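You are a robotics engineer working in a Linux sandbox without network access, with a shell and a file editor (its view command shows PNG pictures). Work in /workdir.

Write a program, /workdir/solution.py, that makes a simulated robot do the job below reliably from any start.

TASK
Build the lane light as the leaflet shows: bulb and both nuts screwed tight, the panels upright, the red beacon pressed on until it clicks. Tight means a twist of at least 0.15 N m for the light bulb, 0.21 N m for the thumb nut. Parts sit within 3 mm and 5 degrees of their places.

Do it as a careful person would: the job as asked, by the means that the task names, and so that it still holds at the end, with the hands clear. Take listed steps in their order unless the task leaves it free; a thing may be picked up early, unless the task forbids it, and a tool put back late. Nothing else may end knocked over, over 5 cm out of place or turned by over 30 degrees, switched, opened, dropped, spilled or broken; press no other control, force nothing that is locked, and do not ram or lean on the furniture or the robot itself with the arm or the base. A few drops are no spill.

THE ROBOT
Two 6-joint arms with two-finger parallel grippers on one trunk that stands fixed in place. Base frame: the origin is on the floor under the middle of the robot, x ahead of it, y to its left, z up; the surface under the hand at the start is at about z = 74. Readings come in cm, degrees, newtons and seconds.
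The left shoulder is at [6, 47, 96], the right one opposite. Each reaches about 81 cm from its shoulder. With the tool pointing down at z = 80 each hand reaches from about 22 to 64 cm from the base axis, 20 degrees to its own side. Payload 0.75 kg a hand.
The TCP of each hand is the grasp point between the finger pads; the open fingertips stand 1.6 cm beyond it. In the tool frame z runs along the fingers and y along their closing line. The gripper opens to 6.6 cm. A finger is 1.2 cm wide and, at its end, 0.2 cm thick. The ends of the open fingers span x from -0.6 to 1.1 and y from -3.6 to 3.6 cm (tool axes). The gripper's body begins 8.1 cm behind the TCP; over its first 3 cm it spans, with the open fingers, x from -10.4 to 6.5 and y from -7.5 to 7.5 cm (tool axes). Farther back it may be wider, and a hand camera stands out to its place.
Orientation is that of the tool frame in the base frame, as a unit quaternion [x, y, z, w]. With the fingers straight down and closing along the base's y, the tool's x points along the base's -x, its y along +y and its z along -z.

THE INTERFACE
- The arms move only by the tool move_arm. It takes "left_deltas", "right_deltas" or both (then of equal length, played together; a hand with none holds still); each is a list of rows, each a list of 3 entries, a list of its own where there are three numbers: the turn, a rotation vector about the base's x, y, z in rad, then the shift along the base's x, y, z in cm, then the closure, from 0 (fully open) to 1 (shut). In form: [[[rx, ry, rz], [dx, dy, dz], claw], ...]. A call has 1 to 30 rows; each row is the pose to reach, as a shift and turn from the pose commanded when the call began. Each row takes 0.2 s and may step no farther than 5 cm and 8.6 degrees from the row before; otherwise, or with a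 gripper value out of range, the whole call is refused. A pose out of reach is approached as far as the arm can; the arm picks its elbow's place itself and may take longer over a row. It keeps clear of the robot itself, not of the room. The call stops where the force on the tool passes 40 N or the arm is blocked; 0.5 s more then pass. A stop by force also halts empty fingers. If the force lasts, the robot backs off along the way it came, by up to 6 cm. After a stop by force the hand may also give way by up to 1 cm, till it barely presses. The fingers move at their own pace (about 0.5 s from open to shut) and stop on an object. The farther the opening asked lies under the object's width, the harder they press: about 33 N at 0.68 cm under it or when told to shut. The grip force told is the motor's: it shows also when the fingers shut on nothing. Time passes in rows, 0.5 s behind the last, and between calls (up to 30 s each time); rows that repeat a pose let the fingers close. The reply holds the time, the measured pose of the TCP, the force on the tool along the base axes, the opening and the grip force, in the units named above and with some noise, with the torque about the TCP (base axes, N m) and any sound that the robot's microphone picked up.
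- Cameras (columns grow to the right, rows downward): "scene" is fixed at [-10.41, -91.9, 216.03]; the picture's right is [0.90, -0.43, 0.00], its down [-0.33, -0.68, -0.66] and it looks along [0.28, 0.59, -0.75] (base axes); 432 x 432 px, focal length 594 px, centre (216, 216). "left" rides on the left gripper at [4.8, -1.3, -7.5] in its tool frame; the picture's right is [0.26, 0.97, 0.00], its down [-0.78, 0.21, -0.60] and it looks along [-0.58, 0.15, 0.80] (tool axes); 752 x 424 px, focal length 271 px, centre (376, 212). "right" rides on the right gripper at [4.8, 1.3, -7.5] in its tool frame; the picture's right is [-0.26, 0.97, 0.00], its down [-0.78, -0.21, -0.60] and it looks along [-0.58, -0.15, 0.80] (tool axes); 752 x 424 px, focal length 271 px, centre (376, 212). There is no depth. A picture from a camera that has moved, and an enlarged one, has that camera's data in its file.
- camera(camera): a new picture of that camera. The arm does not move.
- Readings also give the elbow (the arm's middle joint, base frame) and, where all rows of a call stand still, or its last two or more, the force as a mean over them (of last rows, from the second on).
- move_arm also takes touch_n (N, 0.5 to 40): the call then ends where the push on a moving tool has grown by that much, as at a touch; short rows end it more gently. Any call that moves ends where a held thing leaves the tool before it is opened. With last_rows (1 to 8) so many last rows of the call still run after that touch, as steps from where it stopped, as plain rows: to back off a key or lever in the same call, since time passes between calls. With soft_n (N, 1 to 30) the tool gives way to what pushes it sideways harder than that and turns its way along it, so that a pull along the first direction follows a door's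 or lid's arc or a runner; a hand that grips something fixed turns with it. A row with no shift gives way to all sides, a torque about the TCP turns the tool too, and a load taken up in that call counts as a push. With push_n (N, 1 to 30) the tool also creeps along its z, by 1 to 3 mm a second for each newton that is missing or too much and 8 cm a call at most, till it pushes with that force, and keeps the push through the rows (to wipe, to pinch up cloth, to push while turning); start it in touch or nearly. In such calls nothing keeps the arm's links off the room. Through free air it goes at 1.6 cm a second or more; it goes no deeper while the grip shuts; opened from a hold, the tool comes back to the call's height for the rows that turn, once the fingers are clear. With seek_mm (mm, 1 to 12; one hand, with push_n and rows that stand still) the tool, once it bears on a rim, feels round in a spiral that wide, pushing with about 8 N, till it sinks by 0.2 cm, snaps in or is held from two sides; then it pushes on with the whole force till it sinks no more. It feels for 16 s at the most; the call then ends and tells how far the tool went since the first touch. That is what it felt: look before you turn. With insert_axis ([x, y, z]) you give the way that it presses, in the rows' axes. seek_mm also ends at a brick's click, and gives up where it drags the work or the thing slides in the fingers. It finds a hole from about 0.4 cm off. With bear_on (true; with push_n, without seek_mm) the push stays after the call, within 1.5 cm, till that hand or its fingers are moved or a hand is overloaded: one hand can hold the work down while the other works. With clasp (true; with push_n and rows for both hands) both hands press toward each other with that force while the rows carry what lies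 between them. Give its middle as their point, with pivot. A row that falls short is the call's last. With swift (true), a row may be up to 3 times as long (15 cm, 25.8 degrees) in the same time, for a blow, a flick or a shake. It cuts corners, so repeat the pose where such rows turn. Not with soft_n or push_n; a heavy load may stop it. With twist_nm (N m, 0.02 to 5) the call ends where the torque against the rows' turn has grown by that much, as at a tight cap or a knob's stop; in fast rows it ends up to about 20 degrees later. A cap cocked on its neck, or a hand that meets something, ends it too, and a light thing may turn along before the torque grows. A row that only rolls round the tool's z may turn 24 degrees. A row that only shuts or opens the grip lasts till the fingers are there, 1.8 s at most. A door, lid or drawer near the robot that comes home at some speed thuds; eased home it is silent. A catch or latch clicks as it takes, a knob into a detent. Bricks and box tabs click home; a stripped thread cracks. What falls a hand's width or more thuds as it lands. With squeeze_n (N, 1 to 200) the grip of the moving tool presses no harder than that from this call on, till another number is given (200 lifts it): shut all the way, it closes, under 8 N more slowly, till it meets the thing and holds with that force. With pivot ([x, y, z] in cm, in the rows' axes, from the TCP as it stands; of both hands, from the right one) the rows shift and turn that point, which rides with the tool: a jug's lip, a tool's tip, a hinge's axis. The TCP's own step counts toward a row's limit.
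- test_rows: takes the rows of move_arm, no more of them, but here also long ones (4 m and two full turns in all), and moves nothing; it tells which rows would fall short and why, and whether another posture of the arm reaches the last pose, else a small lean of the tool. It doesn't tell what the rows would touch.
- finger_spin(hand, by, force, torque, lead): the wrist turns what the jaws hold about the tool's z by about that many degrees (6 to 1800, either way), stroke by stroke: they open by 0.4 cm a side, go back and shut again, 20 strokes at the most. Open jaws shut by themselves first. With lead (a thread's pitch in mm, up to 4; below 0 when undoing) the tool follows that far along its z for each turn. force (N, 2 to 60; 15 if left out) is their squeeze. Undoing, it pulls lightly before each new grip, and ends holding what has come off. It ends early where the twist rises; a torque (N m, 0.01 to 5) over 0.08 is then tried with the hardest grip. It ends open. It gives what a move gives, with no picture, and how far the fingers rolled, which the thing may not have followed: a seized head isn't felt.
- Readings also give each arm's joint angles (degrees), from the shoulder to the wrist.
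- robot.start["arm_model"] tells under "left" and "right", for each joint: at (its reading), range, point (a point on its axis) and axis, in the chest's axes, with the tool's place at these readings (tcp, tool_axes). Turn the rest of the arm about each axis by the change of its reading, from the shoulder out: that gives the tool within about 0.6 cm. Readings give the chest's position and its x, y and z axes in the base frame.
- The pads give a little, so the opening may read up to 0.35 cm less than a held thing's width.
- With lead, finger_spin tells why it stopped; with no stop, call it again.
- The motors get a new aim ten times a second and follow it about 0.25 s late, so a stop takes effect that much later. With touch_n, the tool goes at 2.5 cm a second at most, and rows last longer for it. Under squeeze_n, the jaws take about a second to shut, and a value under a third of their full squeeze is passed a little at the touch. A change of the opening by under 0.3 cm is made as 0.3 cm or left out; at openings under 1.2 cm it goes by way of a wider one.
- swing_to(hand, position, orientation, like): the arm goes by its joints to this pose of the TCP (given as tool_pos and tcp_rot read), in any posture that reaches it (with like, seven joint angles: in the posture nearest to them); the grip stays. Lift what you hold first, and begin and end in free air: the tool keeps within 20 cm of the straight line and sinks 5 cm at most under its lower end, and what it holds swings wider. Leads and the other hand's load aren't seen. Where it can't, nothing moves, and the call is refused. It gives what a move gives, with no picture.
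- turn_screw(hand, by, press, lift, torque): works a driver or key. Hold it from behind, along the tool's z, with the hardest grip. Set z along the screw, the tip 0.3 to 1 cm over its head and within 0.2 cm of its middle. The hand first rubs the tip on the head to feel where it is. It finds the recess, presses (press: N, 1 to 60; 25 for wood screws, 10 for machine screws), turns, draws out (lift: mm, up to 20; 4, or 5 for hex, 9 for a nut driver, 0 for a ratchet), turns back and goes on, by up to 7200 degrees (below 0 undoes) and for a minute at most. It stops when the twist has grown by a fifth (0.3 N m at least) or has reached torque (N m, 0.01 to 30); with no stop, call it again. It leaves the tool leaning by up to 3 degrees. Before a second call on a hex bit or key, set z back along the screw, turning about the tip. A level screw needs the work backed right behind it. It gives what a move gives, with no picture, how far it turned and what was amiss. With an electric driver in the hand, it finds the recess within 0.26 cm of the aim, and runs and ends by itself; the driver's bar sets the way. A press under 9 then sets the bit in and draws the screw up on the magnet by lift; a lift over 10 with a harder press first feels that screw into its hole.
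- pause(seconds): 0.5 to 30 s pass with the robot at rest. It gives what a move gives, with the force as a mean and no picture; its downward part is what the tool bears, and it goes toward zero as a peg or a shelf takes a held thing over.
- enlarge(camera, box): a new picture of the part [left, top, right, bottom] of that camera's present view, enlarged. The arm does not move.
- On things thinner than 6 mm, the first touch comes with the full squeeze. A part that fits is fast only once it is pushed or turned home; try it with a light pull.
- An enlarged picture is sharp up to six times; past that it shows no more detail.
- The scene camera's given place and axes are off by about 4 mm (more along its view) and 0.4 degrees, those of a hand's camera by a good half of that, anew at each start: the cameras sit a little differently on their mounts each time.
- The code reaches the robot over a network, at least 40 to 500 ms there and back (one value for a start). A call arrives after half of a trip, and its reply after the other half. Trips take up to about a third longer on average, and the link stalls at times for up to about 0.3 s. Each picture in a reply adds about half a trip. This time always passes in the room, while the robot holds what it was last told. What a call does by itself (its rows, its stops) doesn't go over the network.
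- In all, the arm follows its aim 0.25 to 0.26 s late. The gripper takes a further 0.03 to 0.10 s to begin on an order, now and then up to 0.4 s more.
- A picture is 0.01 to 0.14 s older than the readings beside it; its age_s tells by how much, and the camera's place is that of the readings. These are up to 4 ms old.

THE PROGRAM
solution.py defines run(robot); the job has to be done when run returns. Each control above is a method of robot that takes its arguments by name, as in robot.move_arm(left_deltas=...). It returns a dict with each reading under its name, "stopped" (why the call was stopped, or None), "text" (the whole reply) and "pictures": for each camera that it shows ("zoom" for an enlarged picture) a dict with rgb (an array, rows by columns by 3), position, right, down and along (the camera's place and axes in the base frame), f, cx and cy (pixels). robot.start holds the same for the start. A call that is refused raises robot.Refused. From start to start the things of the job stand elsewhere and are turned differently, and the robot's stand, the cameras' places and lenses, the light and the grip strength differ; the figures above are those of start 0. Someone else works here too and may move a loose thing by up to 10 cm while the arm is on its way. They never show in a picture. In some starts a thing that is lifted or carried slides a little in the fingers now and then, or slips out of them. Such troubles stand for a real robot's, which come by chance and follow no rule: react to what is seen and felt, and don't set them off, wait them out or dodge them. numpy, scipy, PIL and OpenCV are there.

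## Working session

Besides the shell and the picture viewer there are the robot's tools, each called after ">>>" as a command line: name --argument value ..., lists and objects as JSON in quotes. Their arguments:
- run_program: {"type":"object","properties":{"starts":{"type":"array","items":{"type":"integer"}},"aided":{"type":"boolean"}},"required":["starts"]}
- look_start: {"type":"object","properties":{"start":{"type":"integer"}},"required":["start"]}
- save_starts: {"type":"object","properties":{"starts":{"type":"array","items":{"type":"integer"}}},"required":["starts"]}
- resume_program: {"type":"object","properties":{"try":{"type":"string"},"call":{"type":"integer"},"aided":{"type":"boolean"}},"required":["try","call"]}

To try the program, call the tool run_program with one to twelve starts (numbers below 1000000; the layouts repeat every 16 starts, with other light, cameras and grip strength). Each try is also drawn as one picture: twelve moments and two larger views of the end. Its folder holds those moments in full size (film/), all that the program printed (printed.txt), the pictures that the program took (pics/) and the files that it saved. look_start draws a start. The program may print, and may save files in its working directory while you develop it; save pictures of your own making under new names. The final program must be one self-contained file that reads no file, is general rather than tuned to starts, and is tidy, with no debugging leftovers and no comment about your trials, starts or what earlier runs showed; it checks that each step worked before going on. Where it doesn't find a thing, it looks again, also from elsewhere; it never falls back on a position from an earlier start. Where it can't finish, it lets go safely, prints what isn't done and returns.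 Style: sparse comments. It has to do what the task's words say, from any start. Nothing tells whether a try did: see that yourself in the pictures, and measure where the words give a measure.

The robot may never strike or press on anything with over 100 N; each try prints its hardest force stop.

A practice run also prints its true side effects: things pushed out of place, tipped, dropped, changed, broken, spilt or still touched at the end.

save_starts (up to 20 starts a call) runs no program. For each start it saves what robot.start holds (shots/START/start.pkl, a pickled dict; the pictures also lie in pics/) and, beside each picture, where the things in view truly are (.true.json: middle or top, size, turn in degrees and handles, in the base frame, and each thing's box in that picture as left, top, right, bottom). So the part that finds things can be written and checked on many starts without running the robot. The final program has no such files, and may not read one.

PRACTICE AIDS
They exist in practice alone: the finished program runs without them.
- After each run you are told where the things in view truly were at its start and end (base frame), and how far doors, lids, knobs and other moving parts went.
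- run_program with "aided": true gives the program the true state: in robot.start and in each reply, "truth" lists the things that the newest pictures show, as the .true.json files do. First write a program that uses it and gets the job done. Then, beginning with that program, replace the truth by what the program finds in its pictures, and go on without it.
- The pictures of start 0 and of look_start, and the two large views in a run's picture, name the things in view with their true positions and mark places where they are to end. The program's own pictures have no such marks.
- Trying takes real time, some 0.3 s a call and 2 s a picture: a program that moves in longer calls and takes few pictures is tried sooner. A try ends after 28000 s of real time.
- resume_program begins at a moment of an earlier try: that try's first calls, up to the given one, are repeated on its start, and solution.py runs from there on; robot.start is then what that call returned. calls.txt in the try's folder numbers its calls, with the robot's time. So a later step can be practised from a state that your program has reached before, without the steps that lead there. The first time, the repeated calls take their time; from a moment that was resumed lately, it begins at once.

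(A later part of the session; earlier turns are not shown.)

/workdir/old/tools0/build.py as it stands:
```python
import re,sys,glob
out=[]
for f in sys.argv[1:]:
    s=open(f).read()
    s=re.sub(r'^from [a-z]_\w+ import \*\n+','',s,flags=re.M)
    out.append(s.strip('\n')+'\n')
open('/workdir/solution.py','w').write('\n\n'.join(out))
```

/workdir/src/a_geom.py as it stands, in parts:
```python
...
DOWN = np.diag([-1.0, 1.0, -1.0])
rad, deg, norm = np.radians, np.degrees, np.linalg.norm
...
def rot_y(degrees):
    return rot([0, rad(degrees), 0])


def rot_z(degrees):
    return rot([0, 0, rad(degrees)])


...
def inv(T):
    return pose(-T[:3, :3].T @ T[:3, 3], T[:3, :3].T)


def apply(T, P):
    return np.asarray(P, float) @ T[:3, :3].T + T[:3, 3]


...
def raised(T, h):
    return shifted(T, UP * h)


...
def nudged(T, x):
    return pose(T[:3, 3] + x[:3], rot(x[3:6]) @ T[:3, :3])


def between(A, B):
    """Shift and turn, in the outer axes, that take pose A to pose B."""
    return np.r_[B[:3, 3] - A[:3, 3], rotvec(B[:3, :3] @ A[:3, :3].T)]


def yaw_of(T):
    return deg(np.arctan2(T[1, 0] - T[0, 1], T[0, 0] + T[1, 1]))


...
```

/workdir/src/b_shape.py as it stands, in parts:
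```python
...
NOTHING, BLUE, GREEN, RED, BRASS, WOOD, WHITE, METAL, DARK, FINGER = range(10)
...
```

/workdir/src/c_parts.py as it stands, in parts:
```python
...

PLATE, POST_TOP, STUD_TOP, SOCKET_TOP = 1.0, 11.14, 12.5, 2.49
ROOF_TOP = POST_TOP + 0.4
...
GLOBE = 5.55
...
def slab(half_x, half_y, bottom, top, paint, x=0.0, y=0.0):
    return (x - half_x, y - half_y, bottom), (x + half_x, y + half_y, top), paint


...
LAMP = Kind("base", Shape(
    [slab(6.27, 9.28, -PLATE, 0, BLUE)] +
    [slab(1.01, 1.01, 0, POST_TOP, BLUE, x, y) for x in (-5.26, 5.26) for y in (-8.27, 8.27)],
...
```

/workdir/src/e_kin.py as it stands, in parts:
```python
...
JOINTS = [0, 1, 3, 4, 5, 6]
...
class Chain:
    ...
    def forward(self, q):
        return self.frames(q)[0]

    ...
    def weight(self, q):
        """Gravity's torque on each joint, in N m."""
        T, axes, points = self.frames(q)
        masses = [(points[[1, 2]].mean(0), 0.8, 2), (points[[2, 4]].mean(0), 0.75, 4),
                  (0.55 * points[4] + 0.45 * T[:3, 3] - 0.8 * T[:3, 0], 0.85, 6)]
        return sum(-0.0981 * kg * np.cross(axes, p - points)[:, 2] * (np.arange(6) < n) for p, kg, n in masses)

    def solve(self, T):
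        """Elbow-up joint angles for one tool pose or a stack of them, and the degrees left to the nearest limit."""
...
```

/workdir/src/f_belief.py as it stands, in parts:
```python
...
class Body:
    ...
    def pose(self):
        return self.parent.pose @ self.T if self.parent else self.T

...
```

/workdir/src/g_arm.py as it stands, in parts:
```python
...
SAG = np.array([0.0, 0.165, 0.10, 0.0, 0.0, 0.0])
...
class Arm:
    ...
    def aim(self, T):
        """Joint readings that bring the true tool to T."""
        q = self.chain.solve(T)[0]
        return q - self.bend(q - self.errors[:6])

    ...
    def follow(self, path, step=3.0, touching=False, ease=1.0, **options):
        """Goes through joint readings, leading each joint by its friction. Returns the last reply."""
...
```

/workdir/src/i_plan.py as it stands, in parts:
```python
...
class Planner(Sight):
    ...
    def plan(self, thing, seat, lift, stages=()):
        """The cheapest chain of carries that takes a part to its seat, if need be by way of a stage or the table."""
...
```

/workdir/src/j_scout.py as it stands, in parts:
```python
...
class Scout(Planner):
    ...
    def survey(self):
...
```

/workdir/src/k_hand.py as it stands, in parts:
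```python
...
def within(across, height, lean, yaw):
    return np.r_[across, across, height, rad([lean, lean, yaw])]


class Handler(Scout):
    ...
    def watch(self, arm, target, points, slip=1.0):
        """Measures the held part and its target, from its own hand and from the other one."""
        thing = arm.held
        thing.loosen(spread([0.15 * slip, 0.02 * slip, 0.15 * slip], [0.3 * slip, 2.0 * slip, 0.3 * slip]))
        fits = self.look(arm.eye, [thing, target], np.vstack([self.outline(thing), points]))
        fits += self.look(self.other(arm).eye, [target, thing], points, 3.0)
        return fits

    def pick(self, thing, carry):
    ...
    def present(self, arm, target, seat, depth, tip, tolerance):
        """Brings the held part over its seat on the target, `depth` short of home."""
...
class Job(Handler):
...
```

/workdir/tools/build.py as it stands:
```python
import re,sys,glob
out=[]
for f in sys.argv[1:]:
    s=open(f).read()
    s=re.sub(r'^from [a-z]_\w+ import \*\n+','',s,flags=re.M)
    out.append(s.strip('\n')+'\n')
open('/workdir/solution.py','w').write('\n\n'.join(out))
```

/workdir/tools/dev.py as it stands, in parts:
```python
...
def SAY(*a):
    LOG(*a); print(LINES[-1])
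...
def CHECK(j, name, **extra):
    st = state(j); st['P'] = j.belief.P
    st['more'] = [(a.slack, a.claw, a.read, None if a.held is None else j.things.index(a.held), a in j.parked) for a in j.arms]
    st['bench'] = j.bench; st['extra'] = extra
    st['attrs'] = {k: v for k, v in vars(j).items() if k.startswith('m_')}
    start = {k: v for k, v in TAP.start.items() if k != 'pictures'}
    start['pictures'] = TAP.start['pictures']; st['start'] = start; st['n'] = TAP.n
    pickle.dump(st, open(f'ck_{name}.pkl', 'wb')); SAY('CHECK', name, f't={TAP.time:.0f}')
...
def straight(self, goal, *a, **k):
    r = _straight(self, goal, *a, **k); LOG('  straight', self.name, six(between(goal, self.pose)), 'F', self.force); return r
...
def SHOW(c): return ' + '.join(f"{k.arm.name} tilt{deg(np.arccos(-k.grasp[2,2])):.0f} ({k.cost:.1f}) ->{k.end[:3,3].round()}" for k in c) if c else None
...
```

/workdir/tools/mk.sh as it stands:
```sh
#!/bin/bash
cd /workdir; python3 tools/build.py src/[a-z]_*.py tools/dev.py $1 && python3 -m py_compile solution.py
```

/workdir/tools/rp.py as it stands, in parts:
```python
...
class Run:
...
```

View /tmp/m.png

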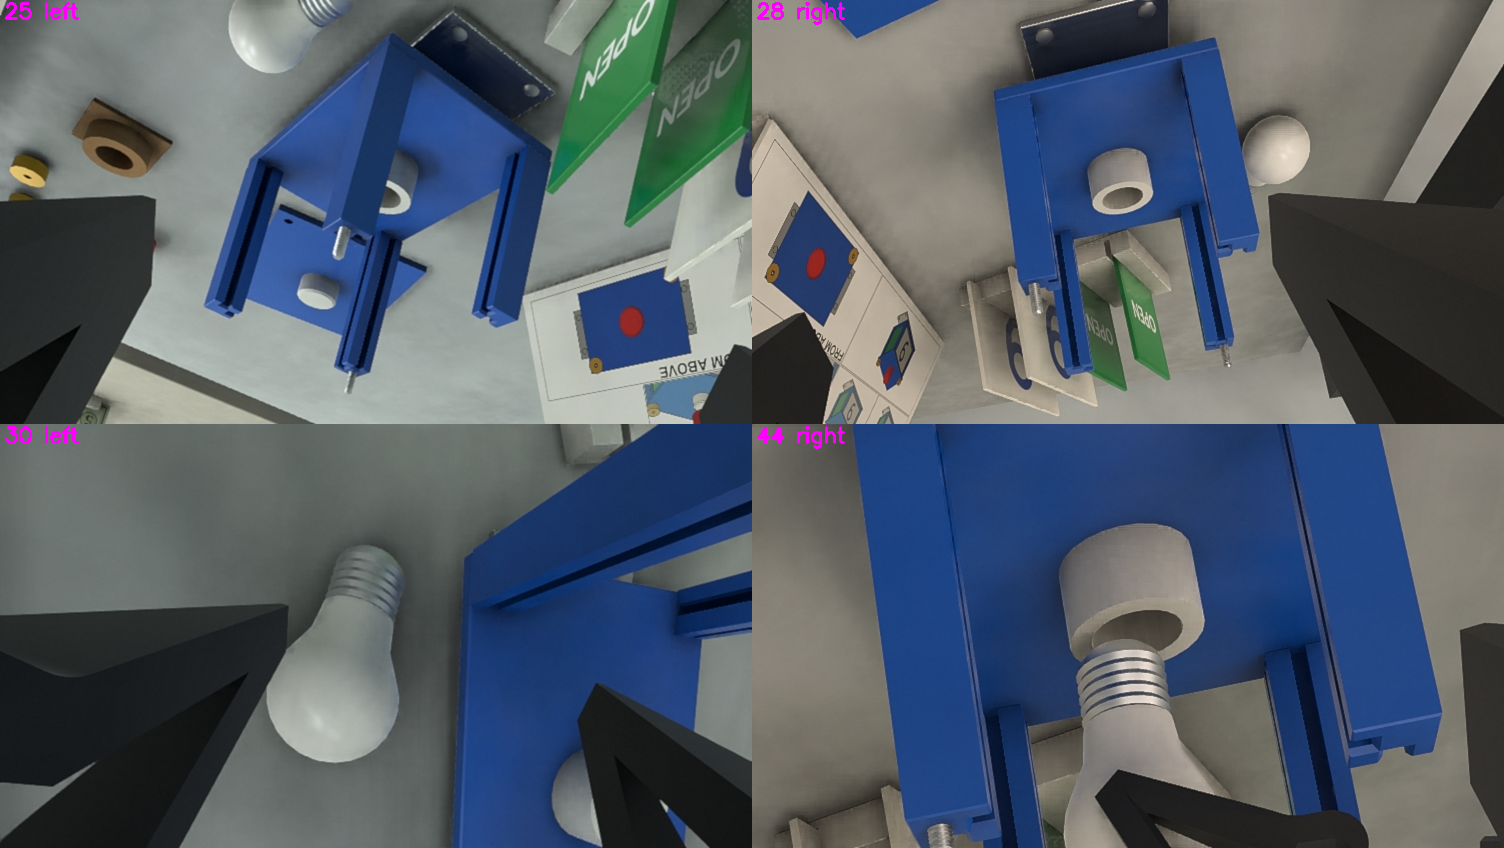

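```bash
cd /workdir && python3 - <<'E'
s=open('src/c_parts.py').read()
s=s.replace("PLATE, POST_TOP, STUD_TOP, SOCKET_TOP = 1.0,","PLATE, POST_TOP, STUD_TOP, SOCKET_TOP = 2.7,")
s=s.replace("[slab(6.27, 9.28, -PLATE, 0, BLUE)] +","[slab(6.27, 9.28, -0.8, 0, BLUE), slab(3.8, 12.5, -PLATE, 0.4 - PLATE, METAL)] +")
open('src/c_parts.py','w').write(s)
E
cat > /tmp/x3.py <<'E'
def REL(j,t,target=None):
    T=inv((target or j.lamp).pose)@t.pose
    return np.r_[T[:3,3],deg(T[:2,2])]
@traced
def run(robot):
    j=Job(robot)
    j.survey(); CHECK(j,'survey')
    L=j.lamp.pose; SAY('lamp',L[:3,3],yaw_of(L))
    seat=L@pose((0,0,0.5+GLOBE))
    c=j.plan(j.bulb,seat,4); SAY(SHOW(c))
    k=c[0]; arm=k.arm
    j.pick(j.bulb,k)
    seat=inv(j.lamp.pose)@k.end
    goal=j.present(arm,j.lamp,seat,SOCKET_TOP-0.5,[(0,0,-GLOBE)],within(.1,.3,1.,5.))
    CHECK(j,'over',seat=seat)
    pts=apply(j.lamp.pose,[(0,0,2),(0,0,6)])
    for h in (0,-.4,-.8,-1.2,-1.6,-2.0,-2.4):
        arm.straight(goal(h),touching=h<-.1)
        a=REL(j,j.bulb); j.watch(arm,j.lamp,pts,.5); SAY(h,a,REL(j,j.bulb),'F',arm.force,'slack',arm.slack)
        if REL(j,j.bulb)[2]-GLOBE-SOCKET_TOP>h+.7: break
    CHECK(j,'in',seat=seat)
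E
tools/mk.sh /tmp/x3.py
```

```text
(no output)
```

>>> run_program --starts '[13]'

```text
start 13: the program ran to its end; ended at 86 s after 70 calls; force stops 0; side effects: light bulb is still touched; picture: runs/011_start13/film.png
truly, at the start (base frame, cm): side panel middle [40.8, 25.1, 79.9], turned -73.0 degrees; number panel middle [49.4, 27.7, 79.9], turned -73.0 degrees; side panel middle [45.1, 26.4, 79.9], turned -73.0 degrees; number panel middle [53.7, 29.0, 79.9], turned -73.0 degrees; lamp roof middle [48.9, -20.3, 75.2], turned -78.0 degrees; light bulb middle [30.5, 9.1, 75.9], turned 146.0 degrees; thumb nut middle [23.9, -26.0, 74.7], turned 112.0 degrees; thumb nut middle [25.0, -33.3, 74.7], turned 106.0 degrees; red beacon middle [33.8, -30.7, 76.4], turned -69.0 degrees; bulb holder middle [28.0, -15.0, 75.0], turned -90.0 degrees; panel rack middle [47.5, 27.1, 75.0], turned -73.0 degrees
truly, at the end (base frame, cm): side panel middle [40.8, 25.1, 79.9], turned -73.0 degrees; number panel middle [49.4, 27.7, 79.9], turned -73.0 degrees; side panel middle [45.1, 26.4, 79.9], turned -73.0 degrees; number panel middle [53.7, 29.0, 79.9], turned -73.0 degrees; lamp roof middle [48.9, -20.3, 75.2], turned -78.0 degrees; light bulb middle [41.3, 3.4, 83.3], turned -164.0 degrees; thumb nut middle [23.9, -26.0, 74.7], turned 112.0 degrees; thumb nut middle [25.0, -33.3, 74.7], turned 106.0 degrees; red beacon middle [33.8, -30.7, 76.4], turned -69.0 degrees; bulb holder middle [28.0, -15.0, 75.0], turned -90.0 degrees; panel rack middle [47.5, 27.1, 75.0], turned -73.0 degrees; leaflet middle [71.6, 15.4, 87.3], turned -94.0 degrees
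[28] CHECK survey t=35
[28] lamp [41.01  3.54 76.71] 0.45
[28] left tilt42 (7.3) ->[41.  4. 83.]
[61] CHECK over t=76
[64] 0 [ 0.15 -0.42  8.22 -0.07  0.73] [ 0.15 -0.44  8.22  0.37  0.75] F [-0.8  1.4  1.3] slack [-0.12  0.58  0.51 -0.25 -0.27  0.04]
[67] -0.40 [ 0.25 -0.57  8.05 -0.47  0.36] [ 0.25 -0.57  8.06 -0.22  0.38] F [-1.7  1.   6.2] slack [0.09 0.95 0.68 0.12 0.02 0.68]
[70] -0.80 [ 0.32 -0.6   8.01 -0.8   0.41] [ 0.32 -0.61  8.05 -0.44  0.45] F [-1.6  2.4  8.4] slack [ 0.1   1.22  0.82  0.25 -0.15  0.79]
[70] CHECK in t=86
```

```bash
cd /workdir && cut -c1-170 runs/011_start13/log.txt | tail -n +13 | grep -v 'see ' ; grep 'see ' runs/011_start13/log.txt | sed -n '1,8p;20,50p' | cut -c1-120
```

```text
[28] CHECK survey t=35
[28] lamp [41.01  3.54 76.71] 0.45
[28] left tilt42 (7.3) ->[41.  4. 83.]
[31]   straight left [-0.07  0.19  0.07  0.08  0.15  0.08] F [ 1.1 -0.4  1.1]
[34]   settle left True 2 [-0.04  0.23  0.46  0.31  0.07  0.34] -> [-0.07  0.03 -0.2   0.05  0.24 -0.07]
[35]   straight left [ 0.02 -0.    0.01 -0.18 -0.2  -0.21] F [-1.5  4.5  1.5]
[36]   settle left True 0 [ 0.09 -0.03  0.12  0.02 -0.23  0.02] -> [ 0.09 -0.03  0.12  0.02 -0.23  0.02]
[37]   grip left (0,) gap 4.33 33.20
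[38]   straight left [-0.18  0.04 -0.78  0.41  0.3   0.03] F [ 1.3 -4.6 -2.8]
[45]   straight left [-0.   -0.07  0.2  -0.27 -0.02 -0.04] F [-0.1 -0.3  0.9]
[53]   settle left False 6 [-0.05 -0.11  0.8  -0.35  0.62 -0.07] -> [-0.09  0.22 -0.27  0.59 -0.13  0.21]
[59]   settle left True 4 [-0.07  0.2  -0.26  0.53  0.15  0.31] -> [ 0.03  0.04 -0.13  0.28 -0.18  0.2 ]
[61] CHECK over t=76
[62]   straight left [ 0.03 -0.11  0.25 -0.64 -0.06  0.58] F [-0.8  1.4  1.3]
[64] 0 [ 0.15 -0.42  8.22 -0.07  0.73] [ 0.15 -0.44  8.22  0.37  0.75] F [-0.8  1.4  1.3] slack [-0.12  0.58  0.51 -0.25 -0.27  0.04]
[65]   straight left [ 0.12 -0.26  0.49 -0.26 -0.46 -0.61] F [-1.7  1.   6.2]
[67] -0.40 [ 0.25 -0.57  8.05 -0.47  0.36] [ 0.25 -0.57  8.06 -0.22  0.38] F [-1.7  1.   6.2] slack [0.09 0.95 0.68 0.12 0.02 0.68]
[68]   straight left [ 0.18 -0.29  0.84 -0.3  -0.79 -0.66] F [-1.6  2.4  8.4]
[70] -0.80 [ 0.32 -0.6   8.01 -0.8   0.41] [ 0.32 -0.61  8.05 -0.44  0.45] F [-1.6  2.4  8.4] slack [ 0.1   1.22  0.82  0.25 -0.15  0.79]
[70] CHECK in t=86
[70] end: sim 85.60 real 119.08 cpu 27.92
[24]     see left base ok 81/102 [ 0.42  0.94 -1.89  2.11 -2.22 -0.65] 1.3s
[24]     see left roof ok 33/47 [ 0.1   0.31  0.07  0.08 -0.17  0.14] 0.2s
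[24]     see left bulb holder ok 19/28 [ 0.01 -0.11 -0.18  0.11 -0.26 -0.04] 0.2s
[25]     see left base ok 183/197 [-0.08 -0.53 -0.25 -0.01 -0.22  0.17] 0.6s
[27]     see right base ok 116/122 [-0.39  1.27  0.69  1.11  1.56  0.34] 0.2s
[27]     see right roof ok 49/49 [-0.02 -0.29  0.16 -0.04 -0.06 -0.02] 0.0s
[27]     see right bulb holder NO 0/0 [0. 0. 0. 0. 0. 0.] 0.0s
[28]     see right base ok 225/232 [-0.06  0.32 -0.17 -0.37  0.35  0.16] 0.0s
[47]     see right base ok 322/347 [-0.02  0.08 -0.05 -0.04  0.02  0.05] 0.8s
[47]     see right bulb ok 95/124 [-0.03  0.01  0.03 -0.04  0.59 -0.01] 0.6s
[54]     see left bulb ok 127/147 [-0.02 -0.01  0.05 -0.08 -0.03  0.05] 0.4s
[54]     see left base ok 202/206 [-0.03 -0.01  0.01 -0.   -0.06  0.05] 0.2s
[55]     see right base ok 293/323 [-0.01  0.05 -0.04 -0.03  0.01  0.03] 0.8s
[55]     see right bulb ok 107/130 [ 0.03 -0.16  0.03 -0.05  0.36  0.05] 0.6s
[60]     see left bulb ok 126/148 [-0.02  0.    0.02 -0.05 -0.02  0.04] 0.5s
[60]     see left base ok 200/204 [ 0.01 -0.01  0.01  0.01 -0.06 -0.01] 0.3s
[61]     see right base ok 289/321 [ 0.    0.06 -0.02 -0.    0.    0.03] 0.9s
[61]     see right bulb ok 110/132 [ 0.01 -0.13  0.02 -0.04  0.15  0.04] 0.6s
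[63]     see left bulb ok 120/146 [-0.03 -0.    0.01 -0.08  0.47  0.07] 0.5s
[63]     see left base ok 201/205 [-0.01  0.03 -0.01  0.03 -0.02  0.  ] 0.0s
[64]     see right base ok 308/350 [ 0.    0.05 -0.02  0.    0.    0.02] 0.9s
[64]     see right bulb ok 128/151 [ 0.05 -0.2   0.06 -0.04 -0.09  0.02] 0.6s
[66]     see left bulb ok 123/150 [-0.04  0.    0.03 -0.05  0.22  0.03] 0.5s
[66]     see left base ok 199/205 [ 0.03  0.02  0.01  0.02 -0.04 -0.04] 0.0s
[67]     see right base ok 288/335 [ 0.    0.06 -0.02 -0.01  0.    0.03] 0.9s
[67]     see right bulb ok 130/149 [ 0.06 -0.17  0.04 -0.03 -0.04  0.01] 0.6s
[69]     see left bulb ok 127/151 [-0.04  0.    0.02 -0.03  0.33  0.02] 0.5s
[69]     see left base ok 199/206 [ 0.03 -0.02 -0.03 -0.04  0.01 -0.01] 0.0s
[70]     see right base ok 287/330 [ 0.    0.06 -0.02 -0.    0.01  0.02] 0.8s
[70]     see right bulb ok 133/149 [ 0.03 -0.12  0.06 -0.03 -0.05  0.01] 0.6s
```

```bash
cd /workdir && cat > tools/jt.py <<'E'
import sys;sys.path.insert(0,'/workdir/tools')
from rp import *
def joints(R,side):
    j=Job(R);a=j.arms[side!='left'];ch=a.chain
    rd=lambda r:pose(r[side+'_tool_pos'],Rotation.from_quat(r[side+'_tcp_rot']).as_matrix())
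    cmd=rd(R.start);q=ch.solve(cmd)[0];out=[]
    for n,name,k,r in R.log:
        if name!='move_arm' : continue
        if side+'_deltas' not in k: continue
        row=k[side+'_deltas'][-1];c0=ch.solve(cmd)[0];cmd=nudged(cmd,np.r_[row[1],row[0]]);c=ch.solve(cmd)[0];q1=ch.solve(rd(r))[0]
        out.append((n,len(k[side+'_deltas']),c-c0,q1-q,c-q1+SAG*ch.weight(q1),q1,r));q=q1
        if r['stopped']: cmd=rd(r)
    return out
if __name__=='__main__':
  for n,rows,dc,dq,sl,q,r in joints(Run(sys.argv[1]),sys.argv[2]):
    if n>=int(sys.argv[3]): print(n,rows,'cmd',dc,'moved',dq,'slack',sl)
E
python3 tools/jt.py 011/13 left 29
```

```text
29 25 cmd [ 87.69  42.11 -34.08 -74.76   2.9   90.99] moved [ 87.39  41.06 -33.58 -73.48   1.78  88.56] slack [ 0.57  2.08  0.58 -0.9  -0.66  1.3 ]
31 3 cmd [ 0.23  2.72  1.81  0.89 -3.52  2.68] moved [ 0.17  2.32  2.45  1.03 -3.7   2.66] slack [ 0.62  2.47 -0.07 -1.03 -0.49  1.32]
33 1 cmd [ 0.04  0.48 -0.01 -0.07 -0.77  0.14] moved [ 0.11  0.77 -0.02 -0.04 -0.18  0.35] slack [ 0.55  2.19 -0.06 -1.06 -1.08  1.11]
34 1 cmd [-0.   -0.01 -0.47 -0.41 -0.2  -0.23] moved [-0.02  0.08 -0.32  0.04 -0.46 -0.3 ] slack [ 0.56  2.1  -0.21 -1.51 -0.83  1.19]
35 2 cmd [-0.01  3.61 -0.64 -0.27 -2.78  1.97] moved [ 0.04  3.31 -0.22 -0.45 -2.96  1.78] slack [ 0.51  2.41 -0.63 -1.34 -0.64  1.38]
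37 3 cmd [0. 0. 0. 0. 0. 0.] moved [-0.    0.03 -0.12 -0.07 -0.26  0.06] slack [ 0.51  2.38 -0.51 -1.27 -0.38  1.31]
38 3 cmd [-0.   -5.7   1.31  0.13  3.14 -2.11] moved [ 0.12 -3.56  0.33  0.31  3.26 -1.79] slack [ 0.39  0.23  0.48 -1.44 -0.5   1.  ]
40 30 cmd [ -7.55 -14.52   8.9  -16.68 -26.93 106.7 ] moved [ -7.29 -16.63  10.01 -18.15 -27.89 107.53] slack [ 0.13  2.29 -0.57  0.03  0.46  0.17]
41 1 cmd [-0.43 -0.12  5.27 -1.37 -6.01  3.05] moved [-0.26  0.01  5.46 -1.35 -6.14  3.19] slack [-0.04  2.14 -0.78  0.02  0.59  0.03]
45 1 cmd [ 0.29  1.34  1.02 -2.04 -1.65  2.88] moved [ 0.1   1.13  0.93 -1.97 -1.71  2.86] slack [ 0.16  2.36 -0.69 -0.05  0.64  0.06]
48 1 cmd [ 0.18  0.99  0.23 -1.44 -0.01  1.75] moved [ 0.22  0.91  0.49 -1.78 -0.06  2.05] slack [ 0.11  2.44 -0.95  0.3   0.7  -0.24]
49 1 cmd [ 0.   -0.    0.    0.1  -0.33 -0.1 ] moved [ 0.11  0.23  0.08 -0.05 -0.14 -0.07] slack [ 0.01  2.22 -1.03  0.45  0.51 -0.27]
50 1 cmd [ 0.    0.   -0.   -0.58 -0.12  0.82] moved [ 0.03  0.09  0.04 -0.57 -0.02  1.08] slack [-0.02  2.13 -1.07  0.43  0.41 -0.53]
51 1 cmd [-0.   -0.    0.    0.13 -0.14 -0.26] moved [ 0.02 -0.04  0.08 -0.11 -0.63 -0.5 ] slack [-0.04  2.16 -1.15  0.67  0.9  -0.29]
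52 1 cmd [ 0.    0.   -0.    0.06  0.43  0.33] moved [-0.03 -0.06  0.1   0.14 -0.14  0.32] slack [-0.02  2.22 -1.25  0.59  1.47 -0.28]
53 1 cmd [-0.    0.    0.   -0.02  0.42 -0.4 ] moved [-0.03  0.04 -0.17  0.5   0.98 -0.8 ] slack [ 0.01  2.18 -1.08  0.07  0.91  0.12]
56 1 cmd [-0.    0.   -0.1  -0.38 -0.26  0.55] moved [ 0.04  0.05 -0.01 -0.62  0.08  0.81] slack [-0.03  2.14 -1.16  0.32  0.57 -0.13]
57 1 cmd [ 0.   -0.    0.    0.24 -0.42 -0.21] moved [-0.04 -0.05  0.03  0.06 -0.64 -0.08] slack [ 0.    2.18 -1.19  0.5   0.79 -0.27]
58 1 cmd [ 0.2  -0.    0.   -0.01  0.45  0.  ] moved [ 0.01  0.03 -0.17  0.16  0.51 -0.35] slack [ 0.2   2.15 -1.02  0.33  0.73  0.09]
59 1 cmd [ 0.1   0.   -0.   -0.    0.    0.28] moved [ 0.07  0.   -0.01  0.01  0.   -0.07] slack [ 0.23  2.15 -1.01  0.32  0.72  0.43]
62 1 cmd [-0.24  0.15  0.41 -0.41 -0.83  0.39] moved [-0.02 -0.02  0.03 -0.09 -0.45  0.84] slack [ 0.01  2.32 -0.64 -0.01  0.34 -0.02]
65 1 cmd [ 0.3   0.51  0.69 -1.15 -0.52  0.8 ] moved [ 0.12  0.21  0.42 -1.49 -0.7   0.16] slack [ 0.18  2.62 -0.38  0.33  0.52  0.62]
68 1 cmd [ 0.06  0.42  0.18 -0.63 -0.26  0.72] moved [ 0.08  0.13  0.12 -0.85 -0.06  0.66] slack [ 0.16  2.91 -0.32  0.55  0.31  0.68]
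```

```bash
cd /workdir && cat > /tmp/t5.py <<'E'
import sys;sys.path.insert(0,'/workdir/tools')
from jt import *
R=Run('011/13');j=Job(R);a=j.arms[0]
for n,rows,dc,dq,sl,q,r in joints(R,'left'):
    if 45<=n<=62: print(n,r['time'],r['left_tool_pos'],r['left_tcp_rot'],np.array(r['left_joint angles'])[JOINTS],q-np.array(r['left_joint angles'])[JOINTS],dc)
for n in (46,54,60):
    p=R.at(n)[2];T=p.told@inv(a.eye.mount);print(n,T[:3,3],a.chain.solve(T)[0])
print(R.calls[50][3]['text'])
print(R.calls[54][3])
E
python3 /tmp/t5.py
```

```text
45 62.9 [39.98, 2.59, 86.93] [0.038, 0.93, 0.0, 0.365] [ 65.   36.1  84.2 -51.7  50.3  91.5] [ 0.03 -0.04  0.09 -0.1  -0.08  0.13] [ 0.29  1.34  1.02 -2.04 -1.65  2.88]
48 66.2 [39.98, 2.75, 86.12] [0.037, 0.928, 0.005, 0.371] [ 65.2  36.9  84.9 -53.6  50.   93.6] [ 0.05  0.07 -0.12  0.02  0.16  0.07] [ 0.18  0.99  0.23 -1.44 -0.01  1.75]
49 67.0 [39.87, 2.71, 85.87] [0.04, 0.928, 0.006, 0.37] [ 65.4  37.2  84.9 -53.7  50.   93.7] [-0.04 -0.01 -0.04  0.06  0.02 -0.1 ] [ 0.   -0.    0.    0.1  -0.33 -0.1 ]
50 67.8 [39.94, 2.7, 85.86] [0.035, 0.927, 0.004, 0.373] [ 65.4  37.3  84.9 -54.1  50.   94.5] [-0.02 -0.01  0.   -0.1   0.    0.19] [ 0.    0.   -0.   -0.58 -0.12  0.82]
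51 68.6 [39.9, 2.5, 85.85] [0.042, 0.927, 0.001, 0.373] [ 65.4  37.3  84.9 -54.1  49.4  94. ] [ 0.01 -0.05  0.09 -0.22 -0.02  0.19] [-0.   -0.    0.    0.13 -0.14 -0.26]
52 69.4 [39.87, 2.51, 85.82] [0.039, 0.928, -0.001, 0.372] [ 65.4  37.3  84.9 -54.   49.4  94.3] [-0.02 -0.1   0.18 -0.17 -0.17  0.21] [ 0.    0.   -0.    0.06  0.43  0.33]
53 70.2 [39.87, 2.81, 85.81] [0.039, 0.928, 0.008, 0.37] [ 65.4  37.3  84.9 -53.7  50.3  93.8] [-0.04 -0.06  0.01  0.03 -0.08 -0.09] [-0.    0.    0.   -0.02  0.42 -0.4 ]
56 73.5 [39.96, 2.79, 85.89] [0.036, 0.927, 0.007, 0.374] [ 65.4  37.3  84.9 -54.2  50.2  94.4] [-0.   -0.02  0.   -0.09  0.1   0.12] [-0.    0.   -0.1  -0.38 -0.26  0.55]
57 74.3 [39.95, 2.6, 85.89] [0.038, 0.927, 0.002, 0.373] [ 65.4  37.3  84.9 -54.2  49.7  94.4] [-0.04 -0.06  0.03 -0.04 -0.04  0.04] [ 0.   -0.    0.    0.24 -0.42 -0.21]
58 75.1 [39.97, 2.7, 85.94] [0.038, 0.927, 0.006, 0.373] [ 65.4  37.3  84.7 -54.   50.2  94. ] [-0.03 -0.03  0.06 -0.08 -0.03  0.09] [ 0.2  -0.    0.   -0.01  0.45  0.  ]
59 75.9 [39.92, 2.66, 85.94] [0.039, 0.927, 0.006, 0.373] [ 65.4  37.3  84.7 -54.   50.2  94. ] [ 0.03 -0.03  0.05 -0.07 -0.03  0.02] [ 0.1   0.   -0.   -0.    0.    0.28]
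62 79.2 [39.93, 2.53, 85.94] [0.034, 0.927, 0.0, 0.373] [ 65.4  37.3  84.7 -54.1  49.8  94.7] [ 0.01 -0.04  0.08 -0.06 -0.07  0.16] [-0.24  0.15  0.41 -0.41 -0.83  0.39]
46 [40.01  2.6  86.91] [ 64.98  36.07  84.32 -51.82  50.14  91.61]
54 [39.87  2.79 85.81] [ 65.39  37.29  84.82 -53.69  50.32  93.72]
60 [39.93  2.63 85.95] [ 65.43  37.31  84.63 -53.97  50.21  93.89]
time: 67.8
left_tool_pos: [39.94, 2.7, 85.86]
left_tcp_rot: [0.035, 0.927, 0.004, 0.373]
left_ft_force: [-0.8, 1.0, 0.8]
left_wrist_torque: [0.04, 0.01, 0.1]
left_finger_gap: 4.33
left_grip_force: 33.2
left_joint angles: [65.4, 37.3, 0.0, 84.9, -54.1, 50.0, 94.5]
left_elbow: [15.5, 26.18, 116.3]
right_tool_pos: [42.92, -31.36, 101.49]
right_tcp_rot: [0.671, -0.648, -0.257, -0.25]
right_ft_force: [-1.6, 0.3, -0.4]
right_wrist_torque: [-0.05, -0.07, -0.11]
right_finger_gap: 6.59
right_grip_force: 0.1
right_joint angles: [3.5, 5.5, 0.0, 101.9, 43.6, 76.1, -100.9]
right_elbow: [14.81, -46.51, 125.31]
left joints allow a turn about the tool's z of: [270.0, -80.0]
chest position: [-0.01, -0.01, 96.0]
chest axes: [[1.0, 0.0, 0.0], [0.0, 1.0, 0.0], [0.0, 0.0, 1.0]]
{'stopped': None, 'text': '1.39 times; it has an f, cx and cy of its own', '1.39 times; it has an f, cx and cy of its own': ''}
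```

```bash
cd /workdir && cat > /tmp/x4.py <<'E'
@traced
def run(robot):
    j=Job(robot);a=j.arms[0];ch=a.chain
    goal=pose((44,14,92),rot_z(-30)@rot_y(-20)@DOWN)
    a.follow([a.aim(raised(goal,10)),a.aim(goal)])
    base=a.q+a.slack;cur=np.zeros(6);out=[]
    def go(rows,tag):
        nonlocal cur
        S=ch.forward(base+cur);ds=[between(S,ch.forward(base+r)) for r in rows]
        r=robot.move_arm(left_deltas=[[d[3:].tolist(),d[:3].tolist(),0.] for d in ds]);cur=rows[-1]
        out.append((tag,cur.copy(),np.array(r['left_joint angles'])[JOINTS],r['left_tool_pos']))
    sg=np.array([1,1,-1,1,1,1.])
    for k in list(range(0,22))+list(range(22,-8,-1)): go([sg*.1*k],'stair')
    rng=np.random.default_rng(0)
    for k in range(20):
        t=rng.uniform(-.5,.5,6);go([t-2*sg,t-2*sg,t-sg,t],'back2')
    for k in range(20):
        t=rng.uniform(-.5,.5,6);go([t-2*sg,t-2*sg,t],'back2fast')
    for k in range(20):
        t=rng.uniform(-.5,.5,6);go([t-2*sg,t-2*sg,t-1.3*sg,t-.8*sg,t-.5*sg,t-.3*sg,t-.15*sg,t-.05*sg,t],'slow')
    A=np.array([.5,1.3,1.1,.8,.8,.8])
    for k in range(20):
        t=rng.uniform(-.5,.5,6);go([t+A*sg*(-1)**i*(1.3-.1*i) for i in range(12)]+[t],'dither')
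    for k in range(20):
        t=rng.uniform(-1.5,1.5,6);go([t],'plain')
    pickle.dump(out,open('fr.pkl','wb'))
E
tools/mk.sh /tmp/x4.py
```

```text
(no output)
```

>>> run_program --starts '[13,4]'

```text
start 13: the program ran to its end; ended at 225 s after 153 calls; force stops 0; side effects: none; picture: runs/012_start13/film.png
truly, at the start (base frame, cm): side panel middle [40.8, 25.1, 79.9], turned -73.0 degrees; number panel middle [49.4, 27.7, 79.9], turned -73.0 degrees; side panel middle [45.1, 26.4, 79.9], turned -73.0 degrees; number panel middle [53.7, 29.0, 79.9], turned -73.0 degrees; lamp roof middle [48.9, -20.3, 75.2], turned -78.0 degrees; light bulb middle [30.5, 9.1, 75.9], turned 146.0 degrees; thumb nut middle [23.9, -26.0, 74.7], turned 112.0 degrees; thumb nut middle [25.0, -33.3, 74.7], turned 106.0 degrees; red beacon middle [33.8, -30.7, 76.4], turned -69.0 degrees; bulb holder middle [28.0, -15.0, 75.0], turned -90.0 degrees; panel rack middle [47.5, 27.1, 75.0], turned -73.0 degrees
truly, at the end (base frame, cm): side panel middle [40.8, 25.1, 79.9], turned -73.0 degrees; number panel middle [49.4, 27.7, 79.9], turned -73.0 degrees; side panel middle [45.1, 26.4, 79.9], turned -73.0 degrees; number panel middle [53.7, 29.0, 79.9], turned -73.0 degrees; lamp roof middle [48.9, -20.3, 75.2], turned -78.0 degrees; light bulb middle [30.5, 9.1, 75.9], turned 146.0 degrees; thumb nut middle [23.9, -26.0, 74.7], turned 112.0 degrees; thumb nut middle [25.0, -33.3, 74.7], turned 106.0 degrees; red beacon middle [33.8, -30.7, 76.4], turned -69.0 degrees; panel rack middle [47.5, 27.1, 75.0], turned -73.0 degrees; leaflet middle [71.6, 15.4, 87.3], turned -94.0 degrees; bulb holder middle [28.0, -15.0, 75.0], turned -90.0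 degrees

start 4: the program ran to its end; ended at 245 s after 153 calls; force stops 0; side effects: none; picture: runs/012_start4/film.png
truly, at the start (base frame, cm): side panel middle [37.2, 34.1, 79.9], turned -90.0 degrees; number panel middle [46.2, 34.1, 79.9], turned -90.0 degrees; side panel middle [41.7, 34.1, 79.9], turned -90.0 degrees; number panel middle [50.7, 34.0, 79.9], turned -90.0 degrees; lamp roof middle [51.6, -18.8, 75.2], turned -130.0 degrees; light bulb middle [30.1, 8.1, 75.9], turned -173.0 degrees; thumb nut middle [28.6, -2.0, 74.7], turned -127.0 degrees; thumb nut middle [42.8, -38.4, 74.7], turned -152.0 degrees; red beacon middle [30.6, -25.4, 76.4], turned -10.0 degrees; bulb holder middle [33.0, -10.0, 75.0], turned -90.0 degrees; panel rack middle [44.2, 34.1, 75.0], turned -90.0 degrees
truly, at the end (base frame, cm): side panel middle [37.2, 34.1, 79.9], turned -90.0 degrees; number panel middle [46.2, 34.1, 79.9], turned -90.0 degrees; side panel middle [41.7, 34.1, 79.9], turned -90.0 degrees; number panel middle [50.7, 34.0, 79.9], turned -90.0 degrees; lamp roof middle [51.6, -18.8, 75.2], turned -130.0 degrees; light bulb middle [30.1, 8.1, 75.9], turned -173.0 degrees; thumb nut middle [28.6, -2.0, 74.7], turned -127.0 degrees; thumb nut middle [42.8, -38.4, 74.7], turned -152.0 degrees; red beacon middle [30.6, -25.4, 76.4], turned -10.0 degrees; panel rack middle [44.2, 34.1, 75.0], turned -90.0 degrees; bulb holder middle [33.0, -10.0, 75.0], turned -90.0 degrees; leaflet middle [78.1, -0.3, 87.3], turned -94.0 degrees
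```

```bash
cd /workdir && cat > /tmp/t6.py <<'E'
import pickle,numpy as np,sys
np.set_printoptions(precision=2,suppress=True,linewidth=200)
for s in (13,4):
    o=pickle.load(open(f'/workdir/runs/012_start{s}/fr.pkl','rb'))
    tags=np.array([x[0] for x in o]);c=np.array([x[1] for x in o]);q=np.array([x[2] for x in o]);sg=np.array([1,1,-1,1,1,1.])
    q0=(q-c)[tags=='dither'].mean(0)
    m=tags=='stair'
    for k in range(6): print('j',k,' '.join(f'{v:.0f}' for v in np.diff(q[m,k])*sg[k]*10))
    for t in ('back2','back2fast','slow','dither','plain'):
        e=(c-(q-q0))[tags==t][1:]*sg;print(t,'mean',e.mean(0),'sd',e.std(0))
    m=np.nonzero(tags=='plain')[0];e=(c-(q-q0))[m];mv=q[m]-q[m-1]
    for k in range(6):
        i=np.argsort(np.abs(mv[:,k]));print('j',k,' '.join(f'{abs(mv[n,k]):.1f}:{e[n,k]*np.sign(mv[n,k]):.2f}' for n in i if abs(mv[n,k])>.05))
E
python3 /tmp/t6.py
```

```text
j 0 0 0 1 1 2 1 0 1 0 3 0 1 2 0 2 1 0 1 1 1 1 1 0 0 -1 -1 0 -3 0 0 -1 -2 -1 -2 -1 1 -4 -1 0 -1 -3 0 -2 0 0 0 0 -2 -1 -1 0
j 1 1 0 2 0 2 1 0 3 0 0 3 0 0 2 0 1 2 0 1 3 0 2 1 0 0 0 -1 0 0 0 0 0 0 0 0 0 0 0 -1 -1 -1 -2 0 -2 0 -1 -1 0 -1 -2 0
j 2 -0 -0 -0 -0 -0 -0 -0 -0 1 -0 5 1 -0 1 -0 -0 1 1 -0 2 -0 5 1 -0 -0 -0 -0 -0 -0 -0 -0 -3 -2 -0 -1 -4 -1 -0 -0 -1 -1 -3 -0 -3 -0 -0 -2 -0 -0 -2 -0
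j 3 2 0 0 0 1 0 0 5 0 0 1 0 0 4 0 0 5 0 0 4 0 0 0 -2 0 -1 0 0 -5 0 0 0 0 -1 0 -5 1 0 -4 0 0 -3 2 -4 0 0 -3 0 0 -1 0
j 4 0 0 0 0 3 0 0 0 1 0 7 1 0 0 0 0 1 0 0 0 0 8 2 0 0 -6 0 0 0 0 0 -4 -1 -1 0 -2 -2 0 -2 -1 0 -2 0 -3 0 0 -2 0 0 -3 -1
j 5 0 0 6 2 1 1 0 0 0 3 0 0 2 0 0 2 -1 0 2 1 0 6 0 -3 -2 -1 0 -2 0 0 0 -1 -1 -2 -1 -1 -4 -3 2 -1 -2 0 -3 0 0 0 0 0 -2 -3 -1
back2 mean [0.06 1.02 0.49 0.09 0.36 0.24] sd [0.15 0.13 0.26 0.18 0.22 0.27]
back2fast mean [0.05 0.92 0.37 0.08 0.29 0.34] sd [0.1  0.18 0.36 0.15 0.3  0.22]
slow mean [0.16 0.98 0.43 0.01 0.32 0.24] sd [0.08 0.13 0.22 0.18 0.21 0.15]
dither mean [ 0.01 -0.01 -0.   -0.01  0.    0.01] sd [0.1  0.18 0.18 0.13 0.14 0.15]
plain mean [-0.05  0.07 -0.07 -0.03 -0.02 -0.  ] sd [0.15 0.53 0.39 0.22 0.31 0.26]
j 0 0.1:0.02 0.1:0.24 0.3:-0.06 0.4:0.20 0.5:0.15 0.8:0.10 0.8:0.29 1.0:0.10 1.3:0.13 1.3:0.18 1.6:0.08 1.7:-0.11 1.7:-0.14 1.7:-0.14 1.8:-0.04 2.1:-0.26 2.2:0.08 2.4:0.17
j 1 0.1:0.94 0.1:-0.01 0.1:0.44 0.1:-0.58 0.1:0.19 0.3:1.03 0.8:0.82
j 2 0.1:0.35 0.1:-0.09 0.1:-0.52 0.1:0.29 0.2:0.25 0.3:0.73 0.6:0.65 0.7:0.23 0.8:0.08 0.9:0.69 0.9:0.67 1.1:0.36 1.1:0.24 1.7:-0.04
j 3 0.1:-0.14 0.2:0.10 0.3:0.36 0.4:0.29 0.4:0.21 0.4:0.09 0.5:-0.05 0.6:0.08 0.7:-0.02 0.8:0.07 0.8:0.11 0.9:-0.03 1.3:0.20 1.4:0.08 1.4:0.06 1.4:0.26 1.5:0.43 1.6:0.53
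j 4 0.1:-0.31 0.1:-0.85 0.1:0.08 0.5:0.22 0.5:0.31 0.5:-0.20 0.6:0.23 0.6:0.14 0.7:0.35 0.7:0.31 0.8:0.12 1.1:-0.01 1.2:0.49 1.2:0.07 1.2:0.41 1.7:0.06 1.7:0.15 1.8:-0.07
j 5 0.2:-0.24 0.2:0.27 0.2:0.38 0.2:0.25 0.4:-0.00 0.5:0.13 0.5:0.37 0.6:-0.22 0.7:0.43 0.8:0.36 0.8:0.28 0.8:0.49 0.9:-0.16 1.0:-0.00 1.0:0.32 1.5:-0.09 1.8:0.03 1.9:0.26 2.2:0.01
j 0 0 2 0 0 1 2 0 0 1 2 2 0 0 0 2 1 1 2 1 2 0 0 0 0 0 0 -2 -1 -1 -2 0 -2 -1 0 -1 0 -2 0 -2 0 -2 -1 -1 -3 0 -1 -1 0 -1 -2 -1
j 1 1 0 3 0 0 2 2 0 0 2 1 0 1 1 2 0 3 0 1 1 1 1 0 0 0 0 0 0 0 0 0 0 0 0 0 0 0 0 -2 -1 0 -2 0 -2 0 -2 -1 -1 0 -1 0
j 2 -0 -0 -0 -0 -0 -0 -0 -0 -0 2 -0 -0 -0 -0 3 -0 6 -0 -0 -0 1 -0 -0 -0 -0 -0 -0 -0 -0 -0 -1 -1 -0 -0 -5 -0 -0 -0 -0 -2 -0 -4 -0 -0 -0 -4 -1 -1 -1 1 -0
j 3 -1 -1 6 0 0 0 0 4 0 0 0 0 5 0 0 0 5 -1 0 -1 5 1 0 0 -3 0 0 -2 -2 0 -2 0 0 0 -3 0 -2 0 0 -3 0 0 0 -1 -2 -2 -1 -2 0 0 -1
j 4 -1 -1 0 0 0 0 3 0 0 5 0 0 0 0 1 0 8 0 -1 0 1 0 0 0 0 0 0 0 0 0 -6 0 0 0 -6 0 0 0 0 0 0 -6 0 0 0 -3 -3 0 0 0 0
j 5 1 2 -2 0 1 2 0 3 2 1 3 0 0 0 0 2 1 1 2 2 -1 0 0 -2 0 0 0 -1 0 -1 -3 -2 -2 -1 -1 0 0 0 -2 0 -1 -5 0 -3 0 0 0 0 0 -2 -2
back2 mean [-0.    1.03  0.54  0.27  0.18  0.01] sd [0.08 0.13 0.14 0.11 0.15 0.16]
back2fast mean [-0.08  1.03  0.6   0.22  0.28  0.12] sd [0.12 0.15 0.24 0.2  0.22 0.29]
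slow mean [0.09 0.97 0.52 0.08 0.35 0.04] sd [0.08 0.1  0.15 0.19 0.18 0.13]
dither mean [-0.   -0.01  0.   -0.   -0.    0.  ] sd [0.05 0.14 0.1  0.1  0.14 0.12]
plain mean [-0.    0.13  0.07 -0.04 -0.03 -0.09] sd [0.14 0.54 0.39 0.17 0.31 0.23]
j 0 0.1:0.11 0.2:0.23 0.5:0.19 0.7:-0.04 0.8:0.11 1.0:0.21 1.1:-0.02 1.2:0.27 1.6:-0.05 1.6:0.14 1.6:-0.15 1.7:-0.20 1.8:-0.03 1.9:-0.13 2.1:-0.05 2.2:-0.01 2.6:-0.04
j 1 0.1:-0.56 0.1:-0.55 0.1:-0.21 0.1:-0.24 0.1:-0.71 0.3:0.61 0.3:0.61 0.4:1.05 0.9:0.80
j 2 0.1:0.32 0.2:0.37 0.3:0.37 0.3:0.94 0.9:0.32 0.9:0.72 0.9:0.61 1.1:0.57 1.3:0.03 1.3:0.33
j 3 0.1:0.08 0.1:0.33 0.1:-0.06 0.1:-0.11 0.2:0.09 0.4:0.14 0.6:0.25 0.6:0.14 0.6:-0.00 0.7:0.27 0.8:0.01 0.8:0.05 0.8:-0.17 1.0:0.24 1.2:0.14 1.5:-0.00 1.8:0.39 1.9:-0.01 1.9:-0.00
j 4 0.1:0.11 0.1:0.34 0.1:-0.00 0.2:-0.11 0.3:0.11 0.3:0.46 0.4:0.10 0.4:0.13 0.5:0.31 0.7:0.54 0.8:0.10 0.8:0.16 0.9:0.44 1.0:0.38 1.1:0.22 1.3:-0.19 1.4:0.20 1.4:0.57 1.6:0.24
j 5 0.1:0.10 0.1:-0.51 0.3:0.30 0.3:0.51 0.3:-0.06 0.4:0.02 0.4:0.21 0.5:-0.17 0.6:-0.14 0.7:0.17 0.8:0.03 1.1:0.14 1.1:0.49 1.2:-0.03 1.5:0.23 1.5:0.17 1.5:0.12 1.8:-0.06 1.8:0.43 2.0:-0.33
```

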